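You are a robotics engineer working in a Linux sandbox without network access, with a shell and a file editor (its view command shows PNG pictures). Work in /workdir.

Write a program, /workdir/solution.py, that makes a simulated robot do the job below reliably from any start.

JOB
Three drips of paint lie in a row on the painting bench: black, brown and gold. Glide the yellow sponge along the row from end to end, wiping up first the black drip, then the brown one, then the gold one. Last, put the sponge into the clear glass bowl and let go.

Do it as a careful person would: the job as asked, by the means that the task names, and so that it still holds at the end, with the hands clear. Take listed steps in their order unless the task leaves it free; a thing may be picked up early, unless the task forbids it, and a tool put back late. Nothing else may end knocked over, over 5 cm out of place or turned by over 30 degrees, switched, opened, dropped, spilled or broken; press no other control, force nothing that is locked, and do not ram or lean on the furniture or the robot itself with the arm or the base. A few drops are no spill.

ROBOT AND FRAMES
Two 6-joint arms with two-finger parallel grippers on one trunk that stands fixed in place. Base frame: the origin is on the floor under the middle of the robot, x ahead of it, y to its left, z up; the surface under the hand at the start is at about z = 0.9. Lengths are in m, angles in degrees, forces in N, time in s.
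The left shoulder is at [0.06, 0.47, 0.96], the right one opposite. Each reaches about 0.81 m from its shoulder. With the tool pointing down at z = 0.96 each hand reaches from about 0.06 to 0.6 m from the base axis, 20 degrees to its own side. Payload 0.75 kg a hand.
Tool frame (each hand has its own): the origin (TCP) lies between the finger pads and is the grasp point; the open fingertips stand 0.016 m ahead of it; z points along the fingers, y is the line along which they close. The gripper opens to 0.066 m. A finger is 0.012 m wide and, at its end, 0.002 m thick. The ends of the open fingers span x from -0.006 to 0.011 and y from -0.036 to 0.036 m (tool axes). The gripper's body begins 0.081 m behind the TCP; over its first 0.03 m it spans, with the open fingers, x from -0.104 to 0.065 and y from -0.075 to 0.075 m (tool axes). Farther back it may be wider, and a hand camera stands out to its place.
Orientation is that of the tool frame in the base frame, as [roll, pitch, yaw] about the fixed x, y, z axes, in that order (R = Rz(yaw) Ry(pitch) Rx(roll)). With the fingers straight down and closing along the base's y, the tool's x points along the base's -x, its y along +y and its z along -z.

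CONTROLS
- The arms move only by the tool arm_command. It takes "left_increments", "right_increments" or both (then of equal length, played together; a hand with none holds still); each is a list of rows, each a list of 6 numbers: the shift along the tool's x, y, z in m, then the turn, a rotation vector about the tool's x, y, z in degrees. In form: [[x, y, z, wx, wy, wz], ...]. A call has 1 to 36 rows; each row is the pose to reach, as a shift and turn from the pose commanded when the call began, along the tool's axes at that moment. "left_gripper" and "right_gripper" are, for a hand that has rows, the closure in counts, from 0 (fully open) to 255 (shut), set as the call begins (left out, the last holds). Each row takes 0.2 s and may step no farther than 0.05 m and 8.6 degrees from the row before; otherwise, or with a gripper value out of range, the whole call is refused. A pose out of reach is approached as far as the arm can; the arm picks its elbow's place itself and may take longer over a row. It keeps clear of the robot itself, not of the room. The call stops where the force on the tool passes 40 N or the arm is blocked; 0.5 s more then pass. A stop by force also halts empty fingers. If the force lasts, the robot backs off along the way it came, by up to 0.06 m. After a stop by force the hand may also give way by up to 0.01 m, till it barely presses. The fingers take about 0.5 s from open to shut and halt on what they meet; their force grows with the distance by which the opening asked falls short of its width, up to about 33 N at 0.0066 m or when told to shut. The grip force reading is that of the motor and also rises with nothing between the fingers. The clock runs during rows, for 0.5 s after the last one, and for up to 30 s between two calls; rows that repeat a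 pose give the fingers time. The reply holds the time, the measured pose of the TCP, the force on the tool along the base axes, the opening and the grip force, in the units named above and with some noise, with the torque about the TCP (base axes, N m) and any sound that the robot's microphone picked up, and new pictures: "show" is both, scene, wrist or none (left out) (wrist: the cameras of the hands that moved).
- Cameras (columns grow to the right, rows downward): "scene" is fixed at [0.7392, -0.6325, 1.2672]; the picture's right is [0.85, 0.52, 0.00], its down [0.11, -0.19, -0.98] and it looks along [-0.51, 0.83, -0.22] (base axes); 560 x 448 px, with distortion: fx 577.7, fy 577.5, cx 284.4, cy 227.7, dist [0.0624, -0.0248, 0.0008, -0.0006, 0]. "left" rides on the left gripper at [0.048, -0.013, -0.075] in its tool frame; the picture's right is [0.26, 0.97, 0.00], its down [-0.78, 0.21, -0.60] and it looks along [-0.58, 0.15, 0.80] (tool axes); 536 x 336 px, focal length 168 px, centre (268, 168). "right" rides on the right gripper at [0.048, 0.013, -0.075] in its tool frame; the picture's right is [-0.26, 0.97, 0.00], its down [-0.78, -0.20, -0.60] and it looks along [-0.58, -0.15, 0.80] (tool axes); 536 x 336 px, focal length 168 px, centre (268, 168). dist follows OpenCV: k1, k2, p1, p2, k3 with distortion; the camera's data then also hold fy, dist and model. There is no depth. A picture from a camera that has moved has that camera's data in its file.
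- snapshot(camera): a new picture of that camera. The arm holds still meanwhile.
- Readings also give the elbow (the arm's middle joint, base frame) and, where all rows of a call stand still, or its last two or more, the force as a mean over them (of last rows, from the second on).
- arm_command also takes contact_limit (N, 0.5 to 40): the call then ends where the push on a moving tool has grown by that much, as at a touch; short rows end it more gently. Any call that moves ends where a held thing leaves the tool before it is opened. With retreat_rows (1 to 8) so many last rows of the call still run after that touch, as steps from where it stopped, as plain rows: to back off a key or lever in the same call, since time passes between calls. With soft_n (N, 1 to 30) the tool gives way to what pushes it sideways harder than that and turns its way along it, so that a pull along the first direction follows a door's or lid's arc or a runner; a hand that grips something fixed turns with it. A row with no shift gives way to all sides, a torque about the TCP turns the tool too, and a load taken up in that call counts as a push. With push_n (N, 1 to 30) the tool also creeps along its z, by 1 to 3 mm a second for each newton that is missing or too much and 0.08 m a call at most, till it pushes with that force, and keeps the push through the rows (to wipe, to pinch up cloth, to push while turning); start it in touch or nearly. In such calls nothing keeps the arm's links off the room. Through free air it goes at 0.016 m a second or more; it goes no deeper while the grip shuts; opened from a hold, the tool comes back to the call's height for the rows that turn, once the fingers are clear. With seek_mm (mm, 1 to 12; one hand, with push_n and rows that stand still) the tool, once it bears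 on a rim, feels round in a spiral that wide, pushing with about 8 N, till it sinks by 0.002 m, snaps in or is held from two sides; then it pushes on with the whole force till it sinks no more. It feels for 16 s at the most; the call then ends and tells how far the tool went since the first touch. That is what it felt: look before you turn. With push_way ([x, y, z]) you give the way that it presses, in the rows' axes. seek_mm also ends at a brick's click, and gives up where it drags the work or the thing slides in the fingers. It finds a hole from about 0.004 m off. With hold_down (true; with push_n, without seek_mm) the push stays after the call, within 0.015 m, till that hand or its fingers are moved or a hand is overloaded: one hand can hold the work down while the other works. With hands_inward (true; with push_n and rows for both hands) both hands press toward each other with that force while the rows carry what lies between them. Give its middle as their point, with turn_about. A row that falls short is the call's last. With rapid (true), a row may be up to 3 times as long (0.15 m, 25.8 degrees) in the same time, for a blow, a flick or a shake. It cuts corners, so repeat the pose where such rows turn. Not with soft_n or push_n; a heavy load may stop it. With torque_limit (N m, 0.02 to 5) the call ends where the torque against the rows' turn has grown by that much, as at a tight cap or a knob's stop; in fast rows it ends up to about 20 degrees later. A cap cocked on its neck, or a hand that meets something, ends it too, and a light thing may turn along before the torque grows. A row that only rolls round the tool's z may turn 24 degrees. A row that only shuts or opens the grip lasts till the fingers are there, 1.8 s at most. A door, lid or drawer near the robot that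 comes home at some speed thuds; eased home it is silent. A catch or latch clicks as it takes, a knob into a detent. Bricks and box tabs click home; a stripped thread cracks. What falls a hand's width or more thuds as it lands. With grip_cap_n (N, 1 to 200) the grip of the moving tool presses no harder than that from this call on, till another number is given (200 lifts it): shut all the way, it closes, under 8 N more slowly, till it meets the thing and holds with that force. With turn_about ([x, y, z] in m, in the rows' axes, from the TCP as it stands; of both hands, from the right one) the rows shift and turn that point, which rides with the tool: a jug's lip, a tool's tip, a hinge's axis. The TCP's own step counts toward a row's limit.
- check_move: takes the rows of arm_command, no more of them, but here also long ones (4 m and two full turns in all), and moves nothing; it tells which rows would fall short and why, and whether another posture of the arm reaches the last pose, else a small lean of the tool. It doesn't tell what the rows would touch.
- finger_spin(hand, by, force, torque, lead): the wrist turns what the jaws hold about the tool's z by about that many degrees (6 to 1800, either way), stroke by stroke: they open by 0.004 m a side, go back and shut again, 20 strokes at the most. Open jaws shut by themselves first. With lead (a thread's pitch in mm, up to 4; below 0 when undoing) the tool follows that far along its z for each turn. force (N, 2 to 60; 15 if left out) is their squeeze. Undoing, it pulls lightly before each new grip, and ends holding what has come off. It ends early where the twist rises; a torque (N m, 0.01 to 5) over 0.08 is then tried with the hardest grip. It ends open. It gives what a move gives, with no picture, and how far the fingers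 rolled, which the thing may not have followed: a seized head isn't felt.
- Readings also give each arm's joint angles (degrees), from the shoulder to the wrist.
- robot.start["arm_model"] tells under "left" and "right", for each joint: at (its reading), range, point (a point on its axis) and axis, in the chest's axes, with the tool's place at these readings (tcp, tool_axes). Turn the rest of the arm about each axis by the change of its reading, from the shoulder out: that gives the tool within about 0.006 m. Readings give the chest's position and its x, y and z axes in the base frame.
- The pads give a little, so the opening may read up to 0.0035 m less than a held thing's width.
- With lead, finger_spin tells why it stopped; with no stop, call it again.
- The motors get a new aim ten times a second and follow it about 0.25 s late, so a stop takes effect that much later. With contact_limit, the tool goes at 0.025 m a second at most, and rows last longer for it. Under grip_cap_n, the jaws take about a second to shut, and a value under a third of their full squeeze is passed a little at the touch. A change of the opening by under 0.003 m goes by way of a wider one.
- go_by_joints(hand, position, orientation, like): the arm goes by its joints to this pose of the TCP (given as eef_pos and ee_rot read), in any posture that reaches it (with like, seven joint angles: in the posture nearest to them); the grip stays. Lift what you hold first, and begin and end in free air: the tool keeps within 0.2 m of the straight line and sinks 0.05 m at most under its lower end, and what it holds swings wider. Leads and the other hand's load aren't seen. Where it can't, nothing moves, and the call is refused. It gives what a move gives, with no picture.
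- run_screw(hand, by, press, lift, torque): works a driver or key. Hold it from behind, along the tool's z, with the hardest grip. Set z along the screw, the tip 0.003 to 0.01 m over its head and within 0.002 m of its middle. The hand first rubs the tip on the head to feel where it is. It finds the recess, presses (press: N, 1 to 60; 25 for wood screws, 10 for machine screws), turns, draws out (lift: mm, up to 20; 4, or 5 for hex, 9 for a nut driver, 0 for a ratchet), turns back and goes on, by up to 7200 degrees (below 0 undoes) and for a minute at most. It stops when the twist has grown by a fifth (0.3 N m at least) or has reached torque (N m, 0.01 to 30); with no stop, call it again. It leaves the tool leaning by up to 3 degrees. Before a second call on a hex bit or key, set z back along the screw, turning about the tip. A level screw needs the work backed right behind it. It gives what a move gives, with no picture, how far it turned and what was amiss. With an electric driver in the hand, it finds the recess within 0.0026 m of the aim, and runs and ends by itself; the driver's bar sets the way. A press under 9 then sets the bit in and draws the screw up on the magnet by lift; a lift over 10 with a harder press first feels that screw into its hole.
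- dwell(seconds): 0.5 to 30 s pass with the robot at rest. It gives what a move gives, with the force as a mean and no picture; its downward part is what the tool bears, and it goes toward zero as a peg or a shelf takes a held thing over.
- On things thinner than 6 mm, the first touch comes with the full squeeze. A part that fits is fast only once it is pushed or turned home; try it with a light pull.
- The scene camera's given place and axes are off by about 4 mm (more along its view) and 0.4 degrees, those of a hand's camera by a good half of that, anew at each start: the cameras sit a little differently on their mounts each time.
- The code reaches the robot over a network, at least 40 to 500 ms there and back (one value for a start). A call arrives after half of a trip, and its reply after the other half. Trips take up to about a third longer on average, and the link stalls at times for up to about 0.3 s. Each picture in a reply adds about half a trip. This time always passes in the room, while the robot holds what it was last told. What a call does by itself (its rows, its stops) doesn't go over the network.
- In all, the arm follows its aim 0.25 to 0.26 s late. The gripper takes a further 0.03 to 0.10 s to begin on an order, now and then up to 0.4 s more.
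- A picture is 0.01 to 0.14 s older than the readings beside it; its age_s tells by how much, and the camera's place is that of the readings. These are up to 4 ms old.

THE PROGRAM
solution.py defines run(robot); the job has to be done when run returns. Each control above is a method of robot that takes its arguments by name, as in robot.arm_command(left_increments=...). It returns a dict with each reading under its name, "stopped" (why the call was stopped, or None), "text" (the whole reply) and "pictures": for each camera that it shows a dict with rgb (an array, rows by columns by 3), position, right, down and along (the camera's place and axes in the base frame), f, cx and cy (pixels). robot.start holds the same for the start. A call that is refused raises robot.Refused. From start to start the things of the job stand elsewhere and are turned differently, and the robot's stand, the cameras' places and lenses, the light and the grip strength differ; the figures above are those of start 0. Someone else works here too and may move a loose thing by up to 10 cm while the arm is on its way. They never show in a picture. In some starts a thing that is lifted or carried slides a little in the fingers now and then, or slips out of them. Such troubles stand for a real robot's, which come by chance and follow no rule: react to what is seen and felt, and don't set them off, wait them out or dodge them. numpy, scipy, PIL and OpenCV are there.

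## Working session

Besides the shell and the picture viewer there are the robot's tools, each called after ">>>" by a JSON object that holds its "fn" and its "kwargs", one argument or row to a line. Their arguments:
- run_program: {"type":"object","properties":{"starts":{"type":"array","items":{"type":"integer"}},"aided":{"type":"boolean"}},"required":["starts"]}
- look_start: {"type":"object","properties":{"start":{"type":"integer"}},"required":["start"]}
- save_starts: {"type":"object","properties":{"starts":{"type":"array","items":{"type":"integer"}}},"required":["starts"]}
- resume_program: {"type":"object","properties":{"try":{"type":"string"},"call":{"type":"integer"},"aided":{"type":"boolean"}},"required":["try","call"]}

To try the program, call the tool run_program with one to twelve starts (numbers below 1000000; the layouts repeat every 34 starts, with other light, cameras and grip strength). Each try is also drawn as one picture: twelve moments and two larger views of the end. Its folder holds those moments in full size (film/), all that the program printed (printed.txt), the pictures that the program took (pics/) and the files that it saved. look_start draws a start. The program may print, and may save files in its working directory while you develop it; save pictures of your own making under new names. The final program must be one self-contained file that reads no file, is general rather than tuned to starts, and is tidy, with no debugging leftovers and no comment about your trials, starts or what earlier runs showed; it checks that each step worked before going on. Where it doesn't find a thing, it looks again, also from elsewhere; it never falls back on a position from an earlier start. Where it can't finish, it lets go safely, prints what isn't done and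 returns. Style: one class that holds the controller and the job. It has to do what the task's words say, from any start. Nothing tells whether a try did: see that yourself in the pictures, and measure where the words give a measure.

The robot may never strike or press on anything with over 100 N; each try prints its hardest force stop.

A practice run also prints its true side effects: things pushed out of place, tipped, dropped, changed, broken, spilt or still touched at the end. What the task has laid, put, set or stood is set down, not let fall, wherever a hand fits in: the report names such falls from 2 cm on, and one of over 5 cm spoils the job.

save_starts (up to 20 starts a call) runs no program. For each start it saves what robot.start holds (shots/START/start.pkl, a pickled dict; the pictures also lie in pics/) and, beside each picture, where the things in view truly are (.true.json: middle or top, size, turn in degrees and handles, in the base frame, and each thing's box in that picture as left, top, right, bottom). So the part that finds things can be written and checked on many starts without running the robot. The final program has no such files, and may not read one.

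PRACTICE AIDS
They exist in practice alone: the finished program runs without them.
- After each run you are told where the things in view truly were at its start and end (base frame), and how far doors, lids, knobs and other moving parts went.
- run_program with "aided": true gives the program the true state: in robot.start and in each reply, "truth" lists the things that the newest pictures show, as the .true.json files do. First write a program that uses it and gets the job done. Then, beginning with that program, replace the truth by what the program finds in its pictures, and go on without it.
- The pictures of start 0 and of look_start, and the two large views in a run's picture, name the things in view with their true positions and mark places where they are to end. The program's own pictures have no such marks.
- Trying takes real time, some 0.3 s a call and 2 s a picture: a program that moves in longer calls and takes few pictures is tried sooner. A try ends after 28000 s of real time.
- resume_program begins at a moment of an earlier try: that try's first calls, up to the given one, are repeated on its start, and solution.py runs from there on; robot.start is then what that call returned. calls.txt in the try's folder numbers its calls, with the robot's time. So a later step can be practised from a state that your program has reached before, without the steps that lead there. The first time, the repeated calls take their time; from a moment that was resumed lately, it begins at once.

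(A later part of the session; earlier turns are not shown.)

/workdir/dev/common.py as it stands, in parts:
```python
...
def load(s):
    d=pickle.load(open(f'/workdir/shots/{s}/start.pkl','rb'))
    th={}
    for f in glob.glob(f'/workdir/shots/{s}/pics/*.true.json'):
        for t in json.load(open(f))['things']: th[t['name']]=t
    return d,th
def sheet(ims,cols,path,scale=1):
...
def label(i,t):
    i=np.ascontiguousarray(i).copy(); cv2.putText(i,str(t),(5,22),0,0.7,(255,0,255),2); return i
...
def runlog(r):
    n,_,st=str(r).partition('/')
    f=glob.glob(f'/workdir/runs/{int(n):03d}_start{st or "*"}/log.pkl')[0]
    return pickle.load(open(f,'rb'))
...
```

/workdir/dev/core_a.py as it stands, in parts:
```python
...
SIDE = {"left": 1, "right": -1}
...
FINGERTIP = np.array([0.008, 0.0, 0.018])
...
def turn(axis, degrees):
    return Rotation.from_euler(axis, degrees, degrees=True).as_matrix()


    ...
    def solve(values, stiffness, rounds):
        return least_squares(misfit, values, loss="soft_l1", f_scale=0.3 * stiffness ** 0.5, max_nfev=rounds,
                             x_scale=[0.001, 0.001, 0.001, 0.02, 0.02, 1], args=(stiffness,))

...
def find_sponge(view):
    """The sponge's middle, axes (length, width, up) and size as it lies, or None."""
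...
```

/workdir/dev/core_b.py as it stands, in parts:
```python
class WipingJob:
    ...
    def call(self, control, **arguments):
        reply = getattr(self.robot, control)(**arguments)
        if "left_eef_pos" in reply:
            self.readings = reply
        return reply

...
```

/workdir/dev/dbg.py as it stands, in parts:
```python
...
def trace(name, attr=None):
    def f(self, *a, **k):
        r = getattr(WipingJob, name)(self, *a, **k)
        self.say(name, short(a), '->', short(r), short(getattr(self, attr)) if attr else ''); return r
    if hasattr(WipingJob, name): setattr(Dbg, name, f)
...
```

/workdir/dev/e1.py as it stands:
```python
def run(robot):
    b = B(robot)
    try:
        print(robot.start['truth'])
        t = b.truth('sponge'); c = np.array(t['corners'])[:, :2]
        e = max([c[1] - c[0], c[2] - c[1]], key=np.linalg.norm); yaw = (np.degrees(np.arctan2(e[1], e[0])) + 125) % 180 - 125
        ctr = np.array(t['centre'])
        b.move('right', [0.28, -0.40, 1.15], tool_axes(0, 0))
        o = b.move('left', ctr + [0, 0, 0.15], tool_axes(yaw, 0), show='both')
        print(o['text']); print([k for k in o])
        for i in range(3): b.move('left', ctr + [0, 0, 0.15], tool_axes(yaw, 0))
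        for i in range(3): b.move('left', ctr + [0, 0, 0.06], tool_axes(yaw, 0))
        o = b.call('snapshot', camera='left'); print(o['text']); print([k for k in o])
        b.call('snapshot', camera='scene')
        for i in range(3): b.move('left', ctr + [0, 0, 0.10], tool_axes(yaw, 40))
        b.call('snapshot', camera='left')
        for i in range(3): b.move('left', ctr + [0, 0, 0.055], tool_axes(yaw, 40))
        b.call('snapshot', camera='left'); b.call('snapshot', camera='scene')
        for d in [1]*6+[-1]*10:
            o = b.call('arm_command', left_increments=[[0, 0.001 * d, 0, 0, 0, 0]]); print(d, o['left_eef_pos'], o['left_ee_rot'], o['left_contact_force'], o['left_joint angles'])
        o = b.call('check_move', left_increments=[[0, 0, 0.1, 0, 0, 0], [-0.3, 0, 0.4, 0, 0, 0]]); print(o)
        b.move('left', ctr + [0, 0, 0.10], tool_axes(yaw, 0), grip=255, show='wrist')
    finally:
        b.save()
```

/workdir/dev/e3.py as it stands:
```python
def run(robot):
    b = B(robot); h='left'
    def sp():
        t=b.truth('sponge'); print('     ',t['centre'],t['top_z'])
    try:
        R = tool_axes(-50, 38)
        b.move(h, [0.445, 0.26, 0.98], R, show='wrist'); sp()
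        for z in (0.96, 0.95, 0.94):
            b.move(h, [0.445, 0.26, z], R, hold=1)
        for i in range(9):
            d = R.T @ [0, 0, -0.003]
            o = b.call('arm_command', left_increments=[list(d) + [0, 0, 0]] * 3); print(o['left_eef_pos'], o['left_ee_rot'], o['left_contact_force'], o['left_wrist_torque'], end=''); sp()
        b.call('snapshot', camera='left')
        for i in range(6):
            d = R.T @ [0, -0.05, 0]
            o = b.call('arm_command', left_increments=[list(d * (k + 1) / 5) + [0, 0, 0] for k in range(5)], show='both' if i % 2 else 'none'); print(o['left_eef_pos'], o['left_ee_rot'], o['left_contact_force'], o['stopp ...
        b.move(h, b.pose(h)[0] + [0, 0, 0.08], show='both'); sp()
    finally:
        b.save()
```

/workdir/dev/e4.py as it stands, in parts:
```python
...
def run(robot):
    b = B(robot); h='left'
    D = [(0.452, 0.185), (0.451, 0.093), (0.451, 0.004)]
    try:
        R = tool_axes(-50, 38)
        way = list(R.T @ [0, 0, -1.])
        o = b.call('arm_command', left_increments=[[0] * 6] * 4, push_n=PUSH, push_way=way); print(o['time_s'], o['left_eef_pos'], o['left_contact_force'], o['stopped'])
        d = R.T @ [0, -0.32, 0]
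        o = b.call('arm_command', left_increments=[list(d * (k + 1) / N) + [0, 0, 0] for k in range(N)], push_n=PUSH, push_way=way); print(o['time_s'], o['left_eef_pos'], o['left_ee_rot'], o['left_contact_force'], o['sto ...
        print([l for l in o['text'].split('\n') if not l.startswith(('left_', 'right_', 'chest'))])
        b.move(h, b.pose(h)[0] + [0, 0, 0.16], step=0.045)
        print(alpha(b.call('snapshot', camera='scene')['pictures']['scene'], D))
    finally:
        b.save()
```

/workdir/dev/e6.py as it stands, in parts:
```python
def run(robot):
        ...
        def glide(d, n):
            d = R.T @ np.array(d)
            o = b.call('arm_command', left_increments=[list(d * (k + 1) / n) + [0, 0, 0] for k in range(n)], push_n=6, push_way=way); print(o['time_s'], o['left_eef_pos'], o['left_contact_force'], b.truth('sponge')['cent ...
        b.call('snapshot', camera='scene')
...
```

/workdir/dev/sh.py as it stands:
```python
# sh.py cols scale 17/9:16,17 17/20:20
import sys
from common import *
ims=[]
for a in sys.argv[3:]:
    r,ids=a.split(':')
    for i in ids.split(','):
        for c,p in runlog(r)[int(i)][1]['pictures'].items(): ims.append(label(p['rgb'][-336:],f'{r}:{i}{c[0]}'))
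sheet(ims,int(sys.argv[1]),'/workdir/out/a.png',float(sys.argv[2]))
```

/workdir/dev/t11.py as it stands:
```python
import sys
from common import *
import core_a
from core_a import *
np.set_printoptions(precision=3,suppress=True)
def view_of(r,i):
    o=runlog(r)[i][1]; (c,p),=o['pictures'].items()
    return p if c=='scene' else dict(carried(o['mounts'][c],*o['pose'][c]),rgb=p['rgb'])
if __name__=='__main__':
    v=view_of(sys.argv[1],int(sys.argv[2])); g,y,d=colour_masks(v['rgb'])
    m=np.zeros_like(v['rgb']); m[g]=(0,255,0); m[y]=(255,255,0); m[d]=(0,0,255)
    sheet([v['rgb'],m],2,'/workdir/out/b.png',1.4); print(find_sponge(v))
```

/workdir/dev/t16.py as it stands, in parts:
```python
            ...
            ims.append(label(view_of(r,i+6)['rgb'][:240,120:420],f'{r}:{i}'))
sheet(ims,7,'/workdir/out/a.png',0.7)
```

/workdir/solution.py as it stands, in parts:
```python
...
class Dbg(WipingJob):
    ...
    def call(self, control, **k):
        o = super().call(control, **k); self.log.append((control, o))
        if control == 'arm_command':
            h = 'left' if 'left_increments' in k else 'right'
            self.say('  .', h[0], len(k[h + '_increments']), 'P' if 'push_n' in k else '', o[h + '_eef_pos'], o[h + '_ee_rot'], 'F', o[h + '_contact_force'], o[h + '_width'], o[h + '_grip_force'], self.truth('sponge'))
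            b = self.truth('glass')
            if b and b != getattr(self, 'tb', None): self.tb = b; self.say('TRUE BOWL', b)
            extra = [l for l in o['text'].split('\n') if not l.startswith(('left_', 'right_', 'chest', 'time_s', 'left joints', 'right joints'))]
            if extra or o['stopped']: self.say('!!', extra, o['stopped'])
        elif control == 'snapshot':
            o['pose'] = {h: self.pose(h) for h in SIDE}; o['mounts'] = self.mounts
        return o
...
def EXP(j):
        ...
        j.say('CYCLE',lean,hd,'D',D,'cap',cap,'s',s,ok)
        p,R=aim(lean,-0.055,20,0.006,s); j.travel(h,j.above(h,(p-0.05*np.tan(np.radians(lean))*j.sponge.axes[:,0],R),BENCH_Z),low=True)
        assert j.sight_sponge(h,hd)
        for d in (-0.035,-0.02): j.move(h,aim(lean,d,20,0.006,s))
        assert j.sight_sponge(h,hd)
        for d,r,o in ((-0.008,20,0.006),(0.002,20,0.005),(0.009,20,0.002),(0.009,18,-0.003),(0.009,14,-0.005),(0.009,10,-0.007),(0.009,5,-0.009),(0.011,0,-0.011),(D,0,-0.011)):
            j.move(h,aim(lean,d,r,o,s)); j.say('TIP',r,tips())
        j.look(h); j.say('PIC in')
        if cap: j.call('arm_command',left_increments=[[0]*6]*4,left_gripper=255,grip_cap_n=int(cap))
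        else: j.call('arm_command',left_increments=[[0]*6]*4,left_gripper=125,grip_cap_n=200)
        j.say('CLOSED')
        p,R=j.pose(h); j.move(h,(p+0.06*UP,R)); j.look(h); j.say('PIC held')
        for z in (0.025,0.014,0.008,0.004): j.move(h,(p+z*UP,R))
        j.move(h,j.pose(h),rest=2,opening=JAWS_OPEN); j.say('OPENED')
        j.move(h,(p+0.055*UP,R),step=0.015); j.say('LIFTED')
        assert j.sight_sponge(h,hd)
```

>>> {"fn": "run_program", "kwargs": {
  "starts": [0,2,4,6,20,22],
  "aided": true
}}

```text
start 0: the program ran to its end; ended at 113 s after 101 calls; force stops 0; side effects: none; picture: runs/018_start0/film.png
truly, at the start (base frame, m): sponge middle [0.462, 0.218, 0.916]; glass test bowl middle [0.307, -0.183, 0.94], turned 100.0 degrees; blue mould plunger middle [0.59, 0.105, 0.932], turned -90.0 degrees; blue mould sleeve middle [0.65, 0.21, 0.937], turned -90.0 degrees; teaspoon middle [0.605, -0.035, 0.907], turned -6.0 degrees
truly, at the end (base frame, m): sponge middle [0.472, 0.215, 0.916]; glass test bowl middle [0.307, -0.183, 0.94], turned 100.0 degrees; blue mould plunger middle [0.59, 0.105, 0.932], turned -90.0 degrees; blue mould sleeve middle [0.65, 0.21, 0.937], turned -90.0 degrees; teaspoon middle [0.605, -0.035, 0.907], turned -6.0 degrees; steel mixing bowl middle [0.76, 0.06, 0.941], turned -90.0 degrees; shower steamer middle [0.63, -0.525, 0.921], turned -90.0 degrees; sprayed paper towel middle [0.712, 0.518, 0.918], its own corners [[0.602, 0.529, 0.915], [0.676, 0.414, 0.915], [0.822, 0.507, 0.918], [0.748, 0.622, 0.919]], 100% lying open; mint green paintbrush middle [0.587, 0.605, 0.904], turned -12.0 degrees; shower steamer middle [0.63, -0.6, 0.921], turned -90.0 degrees; pink weighing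 bowl middle [0.65, -0.355, 0.926], turned -90.0 degrees

start 2: the program crashed; ended at 54 s after 51 calls; force stops 0; side effects: sponge is still touched; picture: runs/018_start2/film.png
truly, at the start (base frame, m): sponge middle [0.49, 0.38, 0.916]; glass test bowl middle [0.43, -0.193, 0.94], turned 24.0 degrees; blue mould plunger middle [0.64, 0.155, 0.932], turned -90.0 degrees; shower steamer middle [0.68, -0.475, 0.921], turned -90.0 degrees
truly, at the end (base frame, m): sponge middle [0.51, 0.354, 0.948]; glass test bowl middle [0.43, -0.193, 0.94], turned 24.0 degrees; blue mould sleeve middle [0.7, 0.26, 0.937], turned -90.0 degrees; blue mould plunger middle [0.64, 0.155, 0.932], turned -90.0 degrees; mint green paintbrush middle [0.637, 0.655, 0.904], turned -12.0 degrees; teaspoon middle [0.655, 0.015, 0.907], turned -6.0 degrees
truly, parts that move: turntable plate turns from 0 (shut) to 360 (open) degrees: 0 at the start, 0 to 0 on the way, 0 at the end
Traceback (most recent call last):
  File "solution.py", line 945, in run
    try: (EXP(j) if 'EXP' in globals() else j.run())
          ~~~^^^
  File "solution.py", line 978, in EXP
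    assert j.sight_sponge(h,hd)
           ~~~~~~~~~~~~~~^^^^^^
AssertionError

start 4: the program ran to its end; ended at 109 s after 101 calls; force stops 0; side effects: none; picture: runs/018_start4/film.png
truly, at the start (base frame, m): sponge middle [0.395, 0.254, 0.916]; glass test bowl middle [0.462, -0.312, 0.94], turned 117.0 degrees; kitchen scale tare button middle [0.614, -0.225, 0.919], slid to -0.0 (shut 0.0, open 0.002); blue mould plunger middle [0.64, 0.105, 0.932], turned -90.0 degrees
truly, at the end (base frame, m): sponge middle [0.356, 0.318, 0.916]; glass test bowl middle [0.462, -0.312, 0.94], turned 117.0 degrees; blue mould plunger middle [0.64, 0.105, 0.932], turned -90.0 degrees; blue mould sleeve middle [0.7, 0.21, 0.937], turned -90.0 degrees
truly, parts that move: kitchen scale tare button slides from 0 (shut) to 2 (open) mm: -0 at the start, -0 to -0 on the way, -0 at the end; turntable plate turns from 0 (shut) to 360 (open) degrees: 0 at the start, 0 to 0 on the way, 0 at the end

start 6: the program ran to its end; ended at 143 s after 101 calls; force stops 0; side effects: none; picture: runs/018_start6/film.png
truly, at the start (base frame, m): sponge middle [0.351, 0.188, 0.916]; glass test bowl middle [0.402, -0.381, 0.94], turned 150.0 degrees; kitchen scale tare button middle [0.564, -0.275, 0.919], slid to -0.0 (shut 0.0, open 0.002); mint green paintbrush middle [0.587, 0.555, 0.904], turned -12.0 degrees; kitchen scale middle [0.65, -0.22, 0.909], turned -90.0 degrees; teaspoon middle [0.605, -0.085, 0.907], turned -6.0 degrees
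truly, at the end (base frame, m): sponge middle [0.341, 0.189, 0.916]; glass test bowl middle [0.402, -0.381, 0.94], turned 150.0 degrees; blue mould plunger middle [0.59, 0.055, 0.932], turned -90.0 degrees; blue mould sleeve middle [0.65, 0.16, 0.937], turned -90.0 degrees; teaspoon middle [0.605, -0.085, 0.907], turned -6.0 degrees; kitchen scale tare button middle [0.564, -0.275, 0.919], slid to -0.0 (shut 0.0, open 0.002); shower steamer middle [0.63, -0.575, 0.921], turned -90.0 degrees; pink weighing bowl middle [0.65, -0.405, 0.926], turned -90.0 degrees; shower steamer middle [0.63, -0.65, 0.921], turned -90.0 degrees
truly, parts that move: kitchen scale tare button slides from 0 (shut) to 2 (open) mm: -0 at the start, -0 to -0 on the way, -0 at the end

start 20: the program crashed; ended at 106 s after 105 calls; force stops 0; side effects: sponge on the floor; sponge was dropped, not set down; picture: runs/018_start20/film.png
truly, at the start (base frame, m): sponge middle [0.328, 0.255, 0.916]; glass test bowl middle [0.361, -0.345, 0.94], turned -142.0 degrees; kitchen scale tare button middle [0.564, -0.225, 0.919], slid to -0.0 (shut 0.0, open 0.002); mint green paintbrush middle [0.587, 0.605, 0.904], turned -12.0 degrees
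truly, at the end (base frame, m): glass test bowl middle [0.361, -0.345, 0.94], turned -142.0 degrees; blue mould plunger middle [0.59, 0.105, 0.932], turned -90.0 degrees; blue mould sleeve middle [0.65, 0.21, 0.937], turned -90.0 degrees; shower steamer middle [0.63, -0.525, 0.921], turned -90.0 degrees; shower steamer middle [0.63, -0.6, 0.921], turned -90.0 degrees; kitchen scale tare button middle [0.564, -0.225, 0.919], slid to -0.0 (shut 0.0, open 0.002)
truly, parts that move: kitchen scale tare button slides from 0 (shut) to 2 (open) mm: -0 at the start, -0 to -0 on the way, -0 at the end; turntable plate turns from 0 (shut) to 360 (open) degrees: 0 at the start, 0 to 0 on the way, 0 at the end
Traceback (most recent call last):
  File "solution.py", line 945, in run
    try: (EXP(j) if 'EXP' in globals() else j.run())
          ~~~^^^
  File "solution.py", line 978, in EXP
    assert j.sight_sponge(h,hd)
           ~~~~~~~~~~~~~~^^^^^^
AssertionError

start 22: the program ran to its end; ended at 93 s after 101 calls; force stops 0; side effects: none; picture: runs/018_start22/film.png
truly, at the start (base frame, m): sponge middle [0.329, 0.201, 0.916]; glass test bowl middle [0.353, -0.124, 0.94], turned -84.0 degrees; blue mould plunger middle [0.59, 0.205, 0.932], turned -90.0 degrees; shower steamer middle [0.63, -0.5, 0.921], turned -90.0 degrees; shower steamer middle [0.63, -0.425, 0.921], turned -90.0 degrees; teaspoon middle [0.605, 0.065, 0.907], turned -6.0 degrees; blue mould sleeve middle [0.65, 0.31, 0.937], turned -90.0 degrees
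truly, at the end (base frame, m): sponge middle [0.328, 0.227, 0.916]; glass test bowl middle [0.353, -0.124, 0.94], turned -84.0 degrees; blue mould plunger middle [0.59, 0.205, 0.932], turned -90.0 degrees; blue mould sleeve middle [0.65, 0.31, 0.937], turned -90.0 degrees; teaspoon middle [0.605, 0.065, 0.907], turned -6.0 degrees; shower steamer middle [0.63, -0.5, 0.921], turned -90.0 degrees; shower steamer middle [0.63, -0.425, 0.921], turned -90.0 degrees; kitchen scale tare button middle [0.564, -0.125, 0.919], slid to -0.0 (shut 0.0, open 0.002); steel mixing bowl middle [0.76, 0.16, 0.941], turned -90.0 degrees; kitchen scale middle [0.65, -0.07, 0.909], turned -90.0 degrees
truly, parts that move: kitchen scale tare button slides from 0 (shut) to 2 (open) mm: -0 at the start, -0 to -0 on the way, -0 at the end
```

```bash
cd /workdir/dev; cat > t17.py <<'E'
from t11 import *
import re
ims=[]; N=sys.argv[1]
for st in sys.argv[2:]:
    r=f'{N}/{st}'; L=runlog(r)
    def tz(i): return next((round(x['centre'][2]*1000-916) for x in L[i][1].get('truth',[]) if x['name']=='sponge'),None)
    def g(i): o=L[i][1]; return f"w{o['left_width']*1000:.0f}/{o['left_grip_force']}{'!' if o['stopped'] else ''} z{tz(i)}"
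    for l in open(f'/workdir/runs/0{N}_start{st}/trace.txt'):
        i=int(l[1:].split()[0]); t=l.split('] ',1)[1].strip()
        if t.startswith('CYCLE'): w=t.split(); print(f'\n{st}:{i}',w[1],int(float(w[2])),*w[3:9],end=' ')
        if t.startswith('TIP 10') or t.startswith('TIP 18'): print(re.sub(' +',' ',t[4:]),end=' ')
        if t=='PIC in': ims.append(label(view_of(r,i)['rgb'][:240,120:420],f'{st}:{i}'))
        if t=='CLOSED': print('C',g(i),'up',g(i+1),'down',g(i+6),end=' ')
        if t=='OPENED': print('O',tz(i),tz(i+1),end='')
sheet(ims,8,'/workdir/out/a.png',0.62)
E
python3 t17.py 18 0 2 4 6 20 22
```

```text
0:1 0 262 D 0.012 cap 8 s -1 18 [ 0.9 -15.3 1.2 5.6] 10 [-6. -8.8 -8. 2.7] C w39/5.2 z1 up w35/5.0 z42 down w35/5.8 z2 O 0 0
0:26 40 -96 D 0.015 cap 8 s 1 18 [ -1.3 -23.5 -0.4 -0.8] 10 [-6. -9.2 -8. 2.6] C w28/5.2 z1 up w24/4.6 z45 down w24/5.3 z2 O 0 0
0:51 45 -95 D 0.015 cap 12 s -1 18 [ 0.5 -13.5 0.8 7.4] 10 [-5.8 -9.7 -7.8 2.4] C w26/7.4 z1 up w22/8.0 z35 down w2/14.4 z1 O 0 0
0:76 30 -84 D 0.015 cap 12 s 1 18 [ -2.9 -25.3 -1.9 -2.3] 10 [-5.9 -8.4 -7.8 3.5] C w24/7.9 z1 up w20/6.8 z45 down w3/14.6 z1 O 0 0
2:1 0 40 D 0.015 cap 8 s 1 18 [ 0.8 -14.1 1.1 6.7] 10 [-6.4 -9.3 -8.4 2.5] C w36/5.0 z1 up w32/4.7 z41 down w26/6.6 z5 O 0 0
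2:26 40 35 D 0.012 cap 12 s 1 18 [ 1.8 -14.8 2. 5.9] 10 [-6.6 -8.1 -8.5 3.8] C w0/18.1 z1 up w0/17.7 z32 down w0/17.2 z7 O 5 31
4:1 0 344 D 0.012 cap 12 s -1 18 [ -1.7 -13.4 -1.2 8.1] 10 [-5.6 -9.9 -7.5 2.4] C w22/7.6 z1 up w0/19.2! z0 down w0/19.2 z0 O 0 0
4:26 40 -9 D 0.012 cap 0 s -1 18 [ -1.4 -17.5 -0.6 4.9] 10 [-5. -7.6 -7. 3.9] C w35/5.0 z1 up w39/2.3 z49 down w35/4.5 z3 O 0 31
4:51 45 -4 D 0.012 cap 0 s -1 18 [-2.1 -9.3 -1.6 12.2] 10 [-5.7 -8.5 -7.7 3.2] C w35/4.4 z1 up w34/4.3 z48 down w34/3.8 z2 O 0 0
4:76 30 -2 D 0.015 cap 12 s 1 18 [ 0.4 -12.3 0.8 8.9] 10 [-5.6 -8.1 -7.6 3.4] C w25/8.3 z1 up w20/7.9 z43 down w1/22.6 z1 O 0 0
6:1 0 308 D 0.015 cap 8 s 1 18 [ -2.1 -16.6 -1.6 4.9] 10 [-4.4 -8.9 -6.4 3. ] C w36/5.0 z0 up w30/4.8 z50 down w31/5.5 z2 O 0 0
6:26 35 -56 D 0.015 cap 0 s -1 18 [-2. -9.8 -1.7 11. ] 10 [ -5.4 -11.2 -7.4 0.4] C w38/5.7! z1 up w32/4.7 z45 down w34/6.2 z2 O 0 25
6:51 35 -52 D 0.015 cap 0 s -1 18 [ -1.1 -12.1 -0.8 8.6] 10 [-5.2 -8.8 -7.2 3.2] C w34/7.3! z1 up w34/4.6 z44 down w34/4.3 z2 O 0 0
6:76 30 -59 D 0.015 cap 0 s 1 18 [ -1. -17.6 -0.6 3.8] 10 [-5.3 -7.7 -7.4 3.7] C w38/4.4! z1 up w35/4.4! z45 down w32/4.4 z2 O 0 0
20:5 0 17 D 0.015 cap 12 s -1 18 [ -2.3 -17.6 -1.5 4.6] 10 [-5.2 -7.7 -7.2 3.8] C w26/8.8 z1 up w14/6.0 z46 down w0/0.1 z0 O 0 0
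20:30 40 265 D 0.012 cap 12 s 1 18 [ -1.8 -20.4 -0.9 2.5] 10 [-5.6 -8. -7.5 3.8] C w22/7.3 z2 up w0/16.6! z0 down w0/16.9 z0 O 0 0
20:55 45 -103 D 0.012 cap 0 s 1 18 [-0.9 -9.5 -0.6 11.6] 10 [-5.4 -8. -7.4 3.8] C w34/3.1 z1 up w34/2.5 z50 down w34/2.8 z2 O 0 0
20:80 30 -98 D 0.012 cap 8 s 1 18 [ -0.9 -18. -0.1 4.3] 10 [-5.5 -7.3 -7.6 4.3] C w2/7.7 z-2 up w2/9.8 z47 down w2/10.4 z-1 O -900 -900
22:1 0 22 D 0.012 cap 8 s 1 18 [ 1.9 -13.8 2.2 7.3] 10 [-6.3 -8.9 -8.2 3.1] C w33/5.2 z1 up w28/4.9 z43 down w26/4.9 z7 O 0 0
22:26 40 15 D 0.015 cap 8 s -1 18 [ -1.5 -20. -0.5 2.8] 10 [-4.4 -9. -6.4 2.7] C w38/5.3 z1 up w33/4.6 z48 down w33/5.0 z2 O 0 0
22:51 45 15 D 0.012 cap 0 s -1 18 [ -1.8 -20.1 -0.8 3. ] 10 [-5.8 -9.4 -7.7 2.5] C w38/4.3! z1 up w38/3.3! z5 down w33/4.6 z3 O 0 0
22:76 30 12 D 0.015 cap 0 s -1 18 [ -2.1 -21.1 -1.1 1.8] 10 [-5.5 -8.3 -7.4 3.7] C w35/6.2! z1 up w35/5.0 z46 down w35/5.6 z2 O 0 0
```

View /workdir/out/a.png

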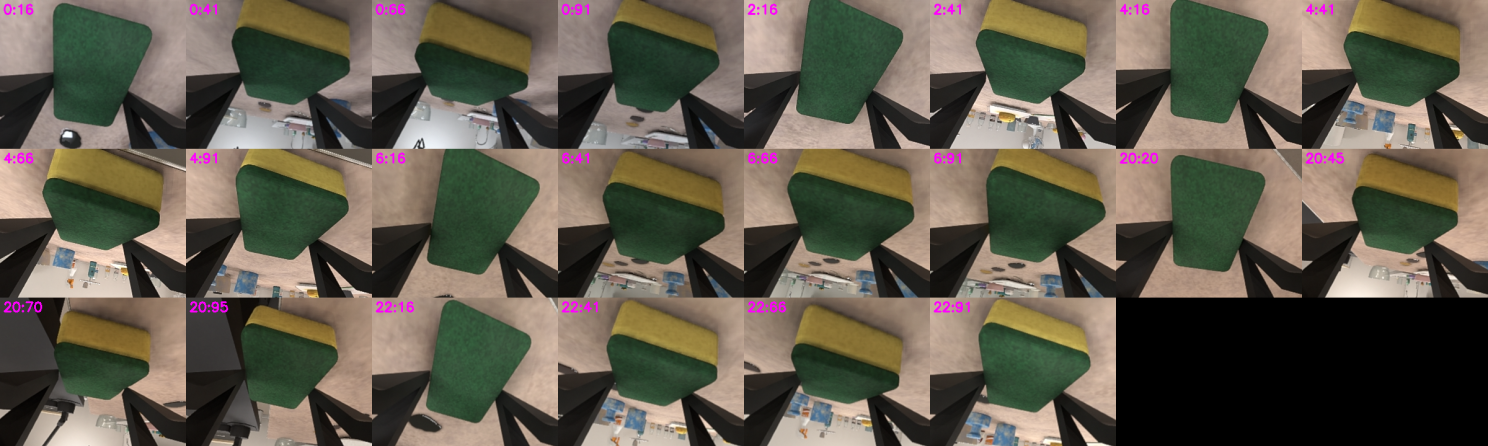

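```bash
cd /workdir/dev; python3 sh.py 4 0.66 18/4:44,51 18/6:44,51 18/2:44,51 18/20:23,48; ./tr 18 6 48 51;  ./tr 18 4 48 51; python3 -c "
from common import *
print([x for x in runlog('18/6')[50][1]['truth'] if x['name']=='sponge'])"
```

```text
48 . l 1 [0.3476,0.1901,0.944] [-178.7,35.8,125.0] F [2.1,0.0,7.2] 0.0344 6.2 [0.348,0.186,0.918]
49 . l 3 [0.3474,0.1902,0.9438] [-178.6,35.8,125.0] F [-0.3,-1.0,-0.1] 0.066 0.1 [0.349,0.186,0.916]
49 OPENED
50 . l 4 [0.3467,0.1927,0.9755] [-178.5,33.8,125.5] F [1.3,-0.7,-10.9] 0.066 0.1 [0.351,0.185,0.941]
50 LIFTED
51 SS {[0.35 0.186 0.944] [-4.3 -4.7 -52.6] 0.203} 
51 CYCLE 35 -52.57315291584038 D 0.015 cap 0 s -1 [1,-1]
48 . l 1 [0.378,0.2368,0.9445] [-179.6,40.1,170.9] F [1.5,-0.5,6.5] 0.0349 4.5 [0.385,0.235,0.919]
49 . l 3 [0.378,0.2368,0.9442] [-179.6,40.2,170.9] F [0.3,-1.1,1.0] 0.066 0.1 [0.385,0.235,0.916]
49 OPENED
50 . l 4 [0.3759,0.2366,0.9799] [178.5,38.2,169.3] F [2.1,-0.1,-9.5] 0.066 0.1 [0.383,0.235,0.947]
50 LIFTED
51 SS {[0.379 0.237 0.947] [1.5 13.2 -4.8] 0.420} 
51 CYCLE 45 -4.791996455166755 D 0.012 cap 0 s -1 [1,-1]
[{'name': 'sponge', 'centre': [0.351, 0.185, 0.941], 'corners': [[0.401, 0.164, 0.93], [0.35, 0.24, 0.948], [0.301, 0.206, 0.951], [0.352, 0.13, 0.934]], 'top_z': 0.962}]
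```

View /workdir/out/a.png

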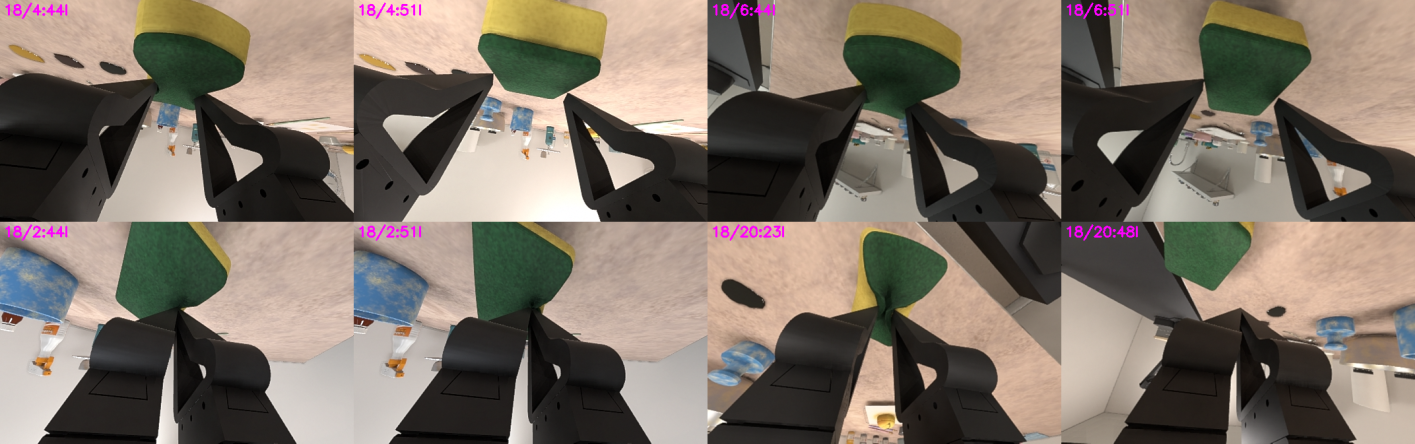

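```bash
cd /workdir/dev; cat > t18.py <<'E'
from common import *
import os,pickle
os.chdir('/tmp'); out={}
for st in (0,2,4,6,20,22):
    G={}; exec(open(f'/workdir/runs/018_start{st}/solution.py').read(),G); L=runlog(f'18/{st}'); A=[]
    class R:
        Refused=ValueError; start=L[0][1]; i=0
        def __getattr__(s,n):
            def f(**k):
                R.i+=1; assert L[R.i][0]==n
                if n=='arm_command': A.append((R.i,k,{a:b for a,b in L[R.i][1].items() if a.startswith(('left','stop'))}))
                return L[R.i][1]
            return f
    try: G['run'](R())
    except AssertionError: pass
    out[st]=(L[0][1]['arm_model'],A)
pickle.dump(out,open('/workdir/dev/moves.pkl','wb'))
E
python3 t18.py; cat > t19.py <<'E'
import pickle
from core_a import *
np.set_printoptions(precision=2,suppress=True,linewidth=200)
D=pickle.load(open('moves.pkl','rb'))
def jac(m,q):
    pts=np.vstack([m['point'],m['tcp']]).astype(float); ax=np.array(m['axis'],float)
    for k,d in enumerate(np.radians(np.subtract(q,m['at']))):
        r=Rotation.from_rotvec(d*ax[k]); pts[k:]=pts[k]+r.apply(pts[k:]-pts[k]); ax[k:]=r.apply(ax[k:])
    return np.delete(np.hstack([np.cross(ax,pts[-1]-pts[:-1]),ax]).T,2,1)
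if __name__=='__main__':
  print(D[0][0]['left'])
  for st,(m,A) in D.items():
    m=m['left']; X=[];Y=[];T=[];Q=[]
    for (i0,k0,o0),(i,k,o) in zip(A,A[1:]):
        if 'left_increments' not in k or o['stopped'] or 'left_gripper' in k: continue
        d=np.array(k['left_increments'][-1]); R=turn('xyz',o0['left_ee_rot'])
        if np.linalg.norm(d[:3])>0.07 or np.linalg.norm(d[3:])>8: continue
        J0,J=jac(m,o0['left_joint angles']),jac(m,o['left_joint angles'])
        dc=np.linalg.solve((J0+J)/2,np.r_[R@d[:3],R@np.radians(d[3:])]); dq=np.radians(np.delete(np.subtract(o['left_joint angles'],o0['left_joint angles']),2))
        t0,t=[j.T@np.r_[x['left_contact_force'],x['left_wrist_torque']] for j,x in ((J0,o0),(J,o))]
        X.append(dc-dq);Y.append(t-t0);T.append(t);Q.append(np.degrees(dq))
    X,Y,T,Q=map(np.array,(X,Y,T,Q)); K=(X*Y).sum(0)/(X*X).sum(0)
    print(st,'K',K,'res deg',np.degrees((X-Y/K).std(0)))
    for s in (1,-1): print('   tau',s,np.array([np.median(T[s*Q[:,j]>0.35,j]) for j in range(6)]),'sd',np.array([np.std(T[s*Q[:,j]>0.35,j]) for j in range(6)]))
E
python3 t19.py
```

```text
{'at': [49.86, 11.22, 0.0, 54.42, 0.1, 114.96, 49.69], 'range': [[-175.0, 175.0], [-104.0, 70.0], [0.0, 0.0], [2.0, 178.0], [-175.0, 175.0], [-105.0, 126.0], [-175.0, 175.0]], 'point': [[0.06, 0.47, -0.048], [0.06, 0.47, 0.0], [0.06, 0.47, 0.0], [0.1353, 0.3807, 0.2827], [0.2527, 0.2414, 0.3652], [0.3115, 0.1718, 0.4064], [0.3106, 0.1725, 0.3017]], 'axis': [[0.0, 0.0, -1.0], [0.7645, 0.6447, 0.0], [0.0, 0.0, 0.0], [0.7645, 0.6447, 0.0], [-0.5872, 0.6964, -0.4125], [0.765, 0.6441, -0.0017], [0.008, -0.0069, 0.9999]], 'slides': [False, False, False, False, False, False, False], 'tcp': [0.3099, 0.1732, 0.2067], 'tool_axes': [[-1.0, 0.0029, 0.0072], [0.0029, 1.0, 0.0069],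 [-0.0072, 0.0069, -1.0]]}
0 K [ -78.29 -103.87 -248.15   56.25  120.06   -0.59] res deg [0.63 0.83 0.4  0.46 0.59 4.  ]
   tau 1 [-1.96 -2.27 -3.25  0.61  2.64  0.01] sd [1.01 1.98 1.38 0.23 1.57 0.04]
   tau -1 [ 0.1   0.4   4.77 -0.74 -0.77  0.  ] sd [0.98 1.88 1.37 0.76 1.62 0.04]
2 K [ -53.05  -98.85 -314.36   31.36   89.36   -0.07] res deg [ 0.64  0.86  0.25  0.75  0.81 30.49]
   tau 1 [-0.43  0.54 -3.13  0.7   2.13  0.02] sd [0.92 1.73 1.25 0.25 1.28 0.03]
   tau -1 [ 0.31  1.77  4.52 -0.4  -1.37 -0.03] sd [0.44 1.91 1.12 0.23 1.42 0.02]
4 K [  -9.01  -91.03 -216.41   18.65   49.99    1.01] res deg [3.55 0.64 0.29 1.05 0.9  3.53]
   tau 1 [-0.71 -1.72 -2.68  0.07  0.02  0.05] sd [0.74 1.04 0.92 0.33 0.91 0.06]
   tau -1 [ 1.59  0.91  2.69 -0.39 -0.56 -0.02] sd [0.82 1.13 0.74 0.38 1.28 0.06]
6 K [ -71.23 -100.55 -283.63    5.78   56.53    1.33] res deg [0.38 0.7  0.21 2.69 0.83 2.62]
   tau 1 [-1.15 -2.   -2.82  0.11  0.42  0.04] sd [0.63 1.29 1.26 0.23 0.95 0.05]
   tau -1 [ 0.43  0.76  3.53 -0.02 -0.38 -0.05] sd [0.53 1.67 1.04 0.29 1.32 0.05]
20 K [ -26.73  -95.42 -134.26   32.27  -24.37   -1.05] res deg [1.07 0.37 0.4  0.57 1.61 2.66]
   tau 1 [-1.52 -1.62 -2.36  0.46 -0.43 -0.01] sd [0.68 0.18 0.98 0.22 0.13 0.03]
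   tau -1 [ 0.55  0.45  2.01  0.34 -0.24 -0.01] sd [0.2  0.93 0.29 0.53 1.19 0.04]
22 K [ -59.34  -90.86 -246.38    7.05   47.53   -4.18] res deg [0.49 0.62 0.23 2.89 1.1  0.56]
   tau 1 [-0.26 -2.04 -3.21  0.33 -0.24  0.01] sd [0.2  1.37 1.04 0.63 1.5  0.04]
   tau -1 [ 1.71  0.6   2.61 -0.48 -0.31 -0.01] sd [0.87 1.23 1.46 0.23 1.3  0.04]
```

```bash
cd /workdir/dev; cat > t20.py <<'E'
from t19 import *
for st,(m,A) in D.items():
    m=m['left']; S=[]
    for (i0,k0,o0),(i,k,o) in zip(A,A[1:]):
        if 'left_increments' not in k: continue
        d=np.array(k['left_increments'][-1]); R=turn('xyz',o0['left_ee_rot'])
        J0,J=jac(m,o0['left_joint angles']),jac(m,o['left_joint angles'])
        err=np.r_[np.array(o0['left_eef_pos'])+R@d[:3]-o['left_eef_pos'],Rotation.from_matrix(R@Rotation.from_rotvec(d[3:],degrees=True).as_matrix()@turn('xyz',o['left_ee_rot']).T).as_rotvec()]
        dq=np.delete(np.subtract(o['left_joint angles'],o0['left_joint angles']),2); dc=dq+np.degrees(np.linalg.solve(J,err))
        S.append((dc,dq,bool(o['stopped'])))
    ds=np.arange(0,2.5,0.05); cost=[]
    for dl in ds:
        e=np.zeros(6); r=[]
        for dc,dq,stp in S:
            p=e+dc-np.clip(e+dc,-dl,dl); r.append(p-dq); e=np.clip(e+dc-dq,-dl,dl)*(not stp)
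        cost.append(np.sqrt(np.mean(np.square(r)[3:],0)))
    cost=np.array(cost); print(st,'delta',ds[cost.argmin(0)],'rms',cost.min(0),'rms0',cost[0])
    if st==0:
        for dc,dq,_ in S[22:42]: print('   ',dc,dq)
E
python3 t20.py
```

```text
0 delta [0.   0.95 0.65 0.2  0.35 0.4 ] rms [0.12 0.35 0.32 0.26 0.25 0.26] rms0 [0.12 0.77 0.57 0.29 0.37 0.38]
    [ 0.23  0.21  2.45 -0.4  -2.25 -1.23] [ 0.4  0.3  1.8 -0.8 -2.  -0.2]
    [-0.21  0.28  2.51  0.42 -1.68 -2.62] [ 0.   0.1  2.9  0.  -1.9 -2.6]
    [-0.24  0.29  1.31  0.46 -1.25 -1.25] [-0.3  0.5  1.2  0.7 -1.1 -1.3]
    [ 0.15 -0.52  1.96 -0.36 -1.31 -0.92] [ 0.   0.   2.1  0.  -1.3 -1.2]
    [ 0.31 -2.86  4.06 -0.51 -2.92 -2.08] [ 0.3 -1.   3.6 -0.6 -2.9 -1.8]
    [ 0.31 -4.89  5.37 -0.07 -4.75 -3.92] [ 0.3 -5.2  5.8  0.  -5.1 -4. ]
    [ 0.27 -2.4   4.31  0.13 -4.21 -3.7 ] [ 0.3 -2.4  4.3  0.  -4.1 -3.8]
    [ 0.29 -3.11  5.44  0.74 -5.94 -4.5 ] [ 0.2 -3.1  5.3  0.7 -5.8 -4.4]
    [ 0.38 -2.62  5.37  1.27 -6.03 -5.11] [ 0.5 -2.8  5.4  1.1 -6.2 -5. ]
    [-0.09  0.34  0.33  0.36 -0.37 -0.6 ] [ 0.1 -0.2  0.2  0.4 -0.4 -0.5]
    [ 0.04  0.13 -0.05 -0.07  0.07 -0.  ] [ 0.   0.   0.1  0.5  0.  -0.2]
    [ 0.04 -3.74 -6.29 -2.69  7.26  7.38] [ 0.  -3.1 -5.2 -3.1  6.8  6.9]
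    [ 0.02  1.28  2.92  1.9  -3.89 -3.86] [ 0.   0.   1.6  1.7 -3.1 -3.1]
    [-0.01  1.97  2.42  0.69 -2.2  -2.07] [ 0.   1.2  2.4  0.9 -2.2 -2.3]
    [-0.03  1.28  0.54  0.08 -0.55 -0.5 ] [ 0.   1.4  0.6  0.1 -0.5 -0.6]
    [-0.04  0.09  0.33  0.19 -0.61 -0.48] [ 0.   0.1  0.3  0.1 -0.8 -0.1]
    [-0.01  0.11 -0.08  0.1   0.12  0.05] [ 0.   0.1 -0.1  0.1  0.1  0. ]
    [-0.03 -3.25 -5.18 -2.28  6.39  6.02] [ 0.  -1.2 -3.7 -1.8  5.6  5.2]
    [ -7.77 -14.49  16.46   9.6  -10.27 -25.1 ] [ -8.  -16.1  15.1   9.4  -9.3 -25. ]
    [ 7.91  3.94  1.78  0.96 -8.55  2.74] [ 8.   3.8  1.5  1.  -8.6  2.5]
2 delta [0.   1.25 0.7  0.   0.4  0.25] rms [0.15 0.43 0.35 0.38 0.32 0.38] rms0 [0.15 0.78 0.55 0.38 0.4  0.42]
4 delta [0.05 0.85 0.5  0.2  0.3  0.45] rms [0.2  0.47 0.34 0.43 0.42 0.45] rms0 [0.21 0.76 0.54 0.46 0.48 0.54]
6 delta [0.15 0.95 0.55 0.   0.4  0.2 ] rms [0.15 0.4  0.37 0.53 0.55 0.56] rms0 [0.16 0.79 0.57 0.53 0.63 0.58]
20 delta [0.05 0.75 0.65 0.15 0.55 0.4 ] rms [0.13 0.3  0.58 0.32 0.85 0.55] rms0 [0.14 0.71 0.79 0.33 1.   0.63]
22 delta [0.2  1.   0.65 0.3  0.6  0.65] rms [0.12 0.64 0.6  0.64 0.89 1.23] rms0 [0.14 1.07 0.74 0.67 0.98 1.3 ]
```

```bash
cd /workdir/dev; cat > t21.py <<'E'
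from t11 import *
P=[]
for r in ['15/0']+['17/%d'%s for s in (1,4,6,9,20,22,26,29)]:
    for n,o in runlog(r):
        if n=='arm_command':
            for h in SIDE: P.append((o[h+'_joint angles'][3],np.linalg.norm(o[h+'_contact_force'])))
P=np.array(P)
for a in range(25,90,5):
    m=(P[:,0]>=a)&(P[:,0]<a+5)
    if m.any(): print(a,'span %.3f'%(0.606*np.cos(np.radians(a+2.5-11)/2)),m.sum(),'max %.0f'%P[m,1].max(),end=' | ')
print()
for st,ids in ((0,(16,41,66,91)),(2,(16,41)),(4,(16,41,66,91)),(6,(16,41,66,91)),(20,(20,45,70,95)),(22,(16,41,66,91))):
    for i in ids:
        r=f'18/{st}'; f=find_sponge(view_of(r,i)); p,R=runlog(r)[i][1]['pose']['left']
        if f: A=f.axes if f.axes[:,1]@R[:,1]>0 else f.axes@turn('z',180); y=R[:,1]@A; print(st,i,'yaw %.1f roll %.1f'%tuple(np.degrees(y[[0,2]])),((p+R@FINGERTIP-f.centre)@A*1000).round(1),end=' | ')
E
python3 t21.py
```

```text
30 span 0.595 5 max 31 | 35 span 0.590 7 max 34 | 40 span 0.583 11 max 32 | 45 span 0.576 11 max 29 | 50 span 0.567 12 max 28 | 55 span 0.557 20 max 24 | 60 span 0.546 24 max 25 | 65 span 0.534 36 max 25 | 70 span 0.521 28 max 24 | 75 span 0.507 43 max 23 | 80 span 0.492 24 max 23 | 85 span 0.476 36 max 14 | 
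0 16 yaw 3.1 roll -1.0 [0.4 1.1 3.8] | 0 41 yaw 0.0 roll 0.9 [ 2.8 -0.5  7. ] | 0 66 yaw -1.2 roll -0.8 [-0.4  0.7  3.8] | 0 91 yaw -0.3 roll 0.8 [-0.  -0.4  4.7] | 2 16 yaw -3.1 roll 1.3 [ 3.4 -0.9  2.9] | 2 41 yaw 2.9 roll -1.1 [-0.2 -0.9  8.3] | 4 16 yaw 2.9 roll -0.6 [0.1 1.1 5.5] | 4 41 yaw 1.2 roll -0.3 [-0.8  0.9  3.2] | 4 66 yaw -0.2 roll -0.8 [1.3 0.9 6.6] | 4 91 yaw -0.7 roll 0.5 [-0.3 -0.1  3.9] | 6 16 yaw -4.1 roll 0.7 [ 4.  -0.9  5.8] | 6 41 yaw 1.4 roll -1.4 [ 0.3  0.8 -0.2] | 6 66 yaw 3.1 roll -1.2 [3.2 0.8 3.6] | 6 91 yaw -1.7 roll 0.7 [ 2.9 -0.9  3.8] | 20 20 yaw 5.0 roll -0.8 [1.2 1.3 5.2] | 20 45 yaw 1.4 roll 0.6 [-1.2 -0.4  5.9] | 20 70 yaw 2.3 roll 1.8 [-8.3 -1.6 10.4] | 20 95 yaw 2.9 roll -2.4 [-4.9 -1.   9.7] | 22 16 yaw -4.6 roll -2.9 [ 1.2 -1.2  7.3] | 22 41 yaw -0.6 roll -1.3 [-0.4 -0.   4.1] | 22 66 yaw -1.9 roll -1.0 [-1.7  0.9  3.7] | 22 91 yaw -0.3 roll -0.2 [-0.2  0.9  2. ] | 
```

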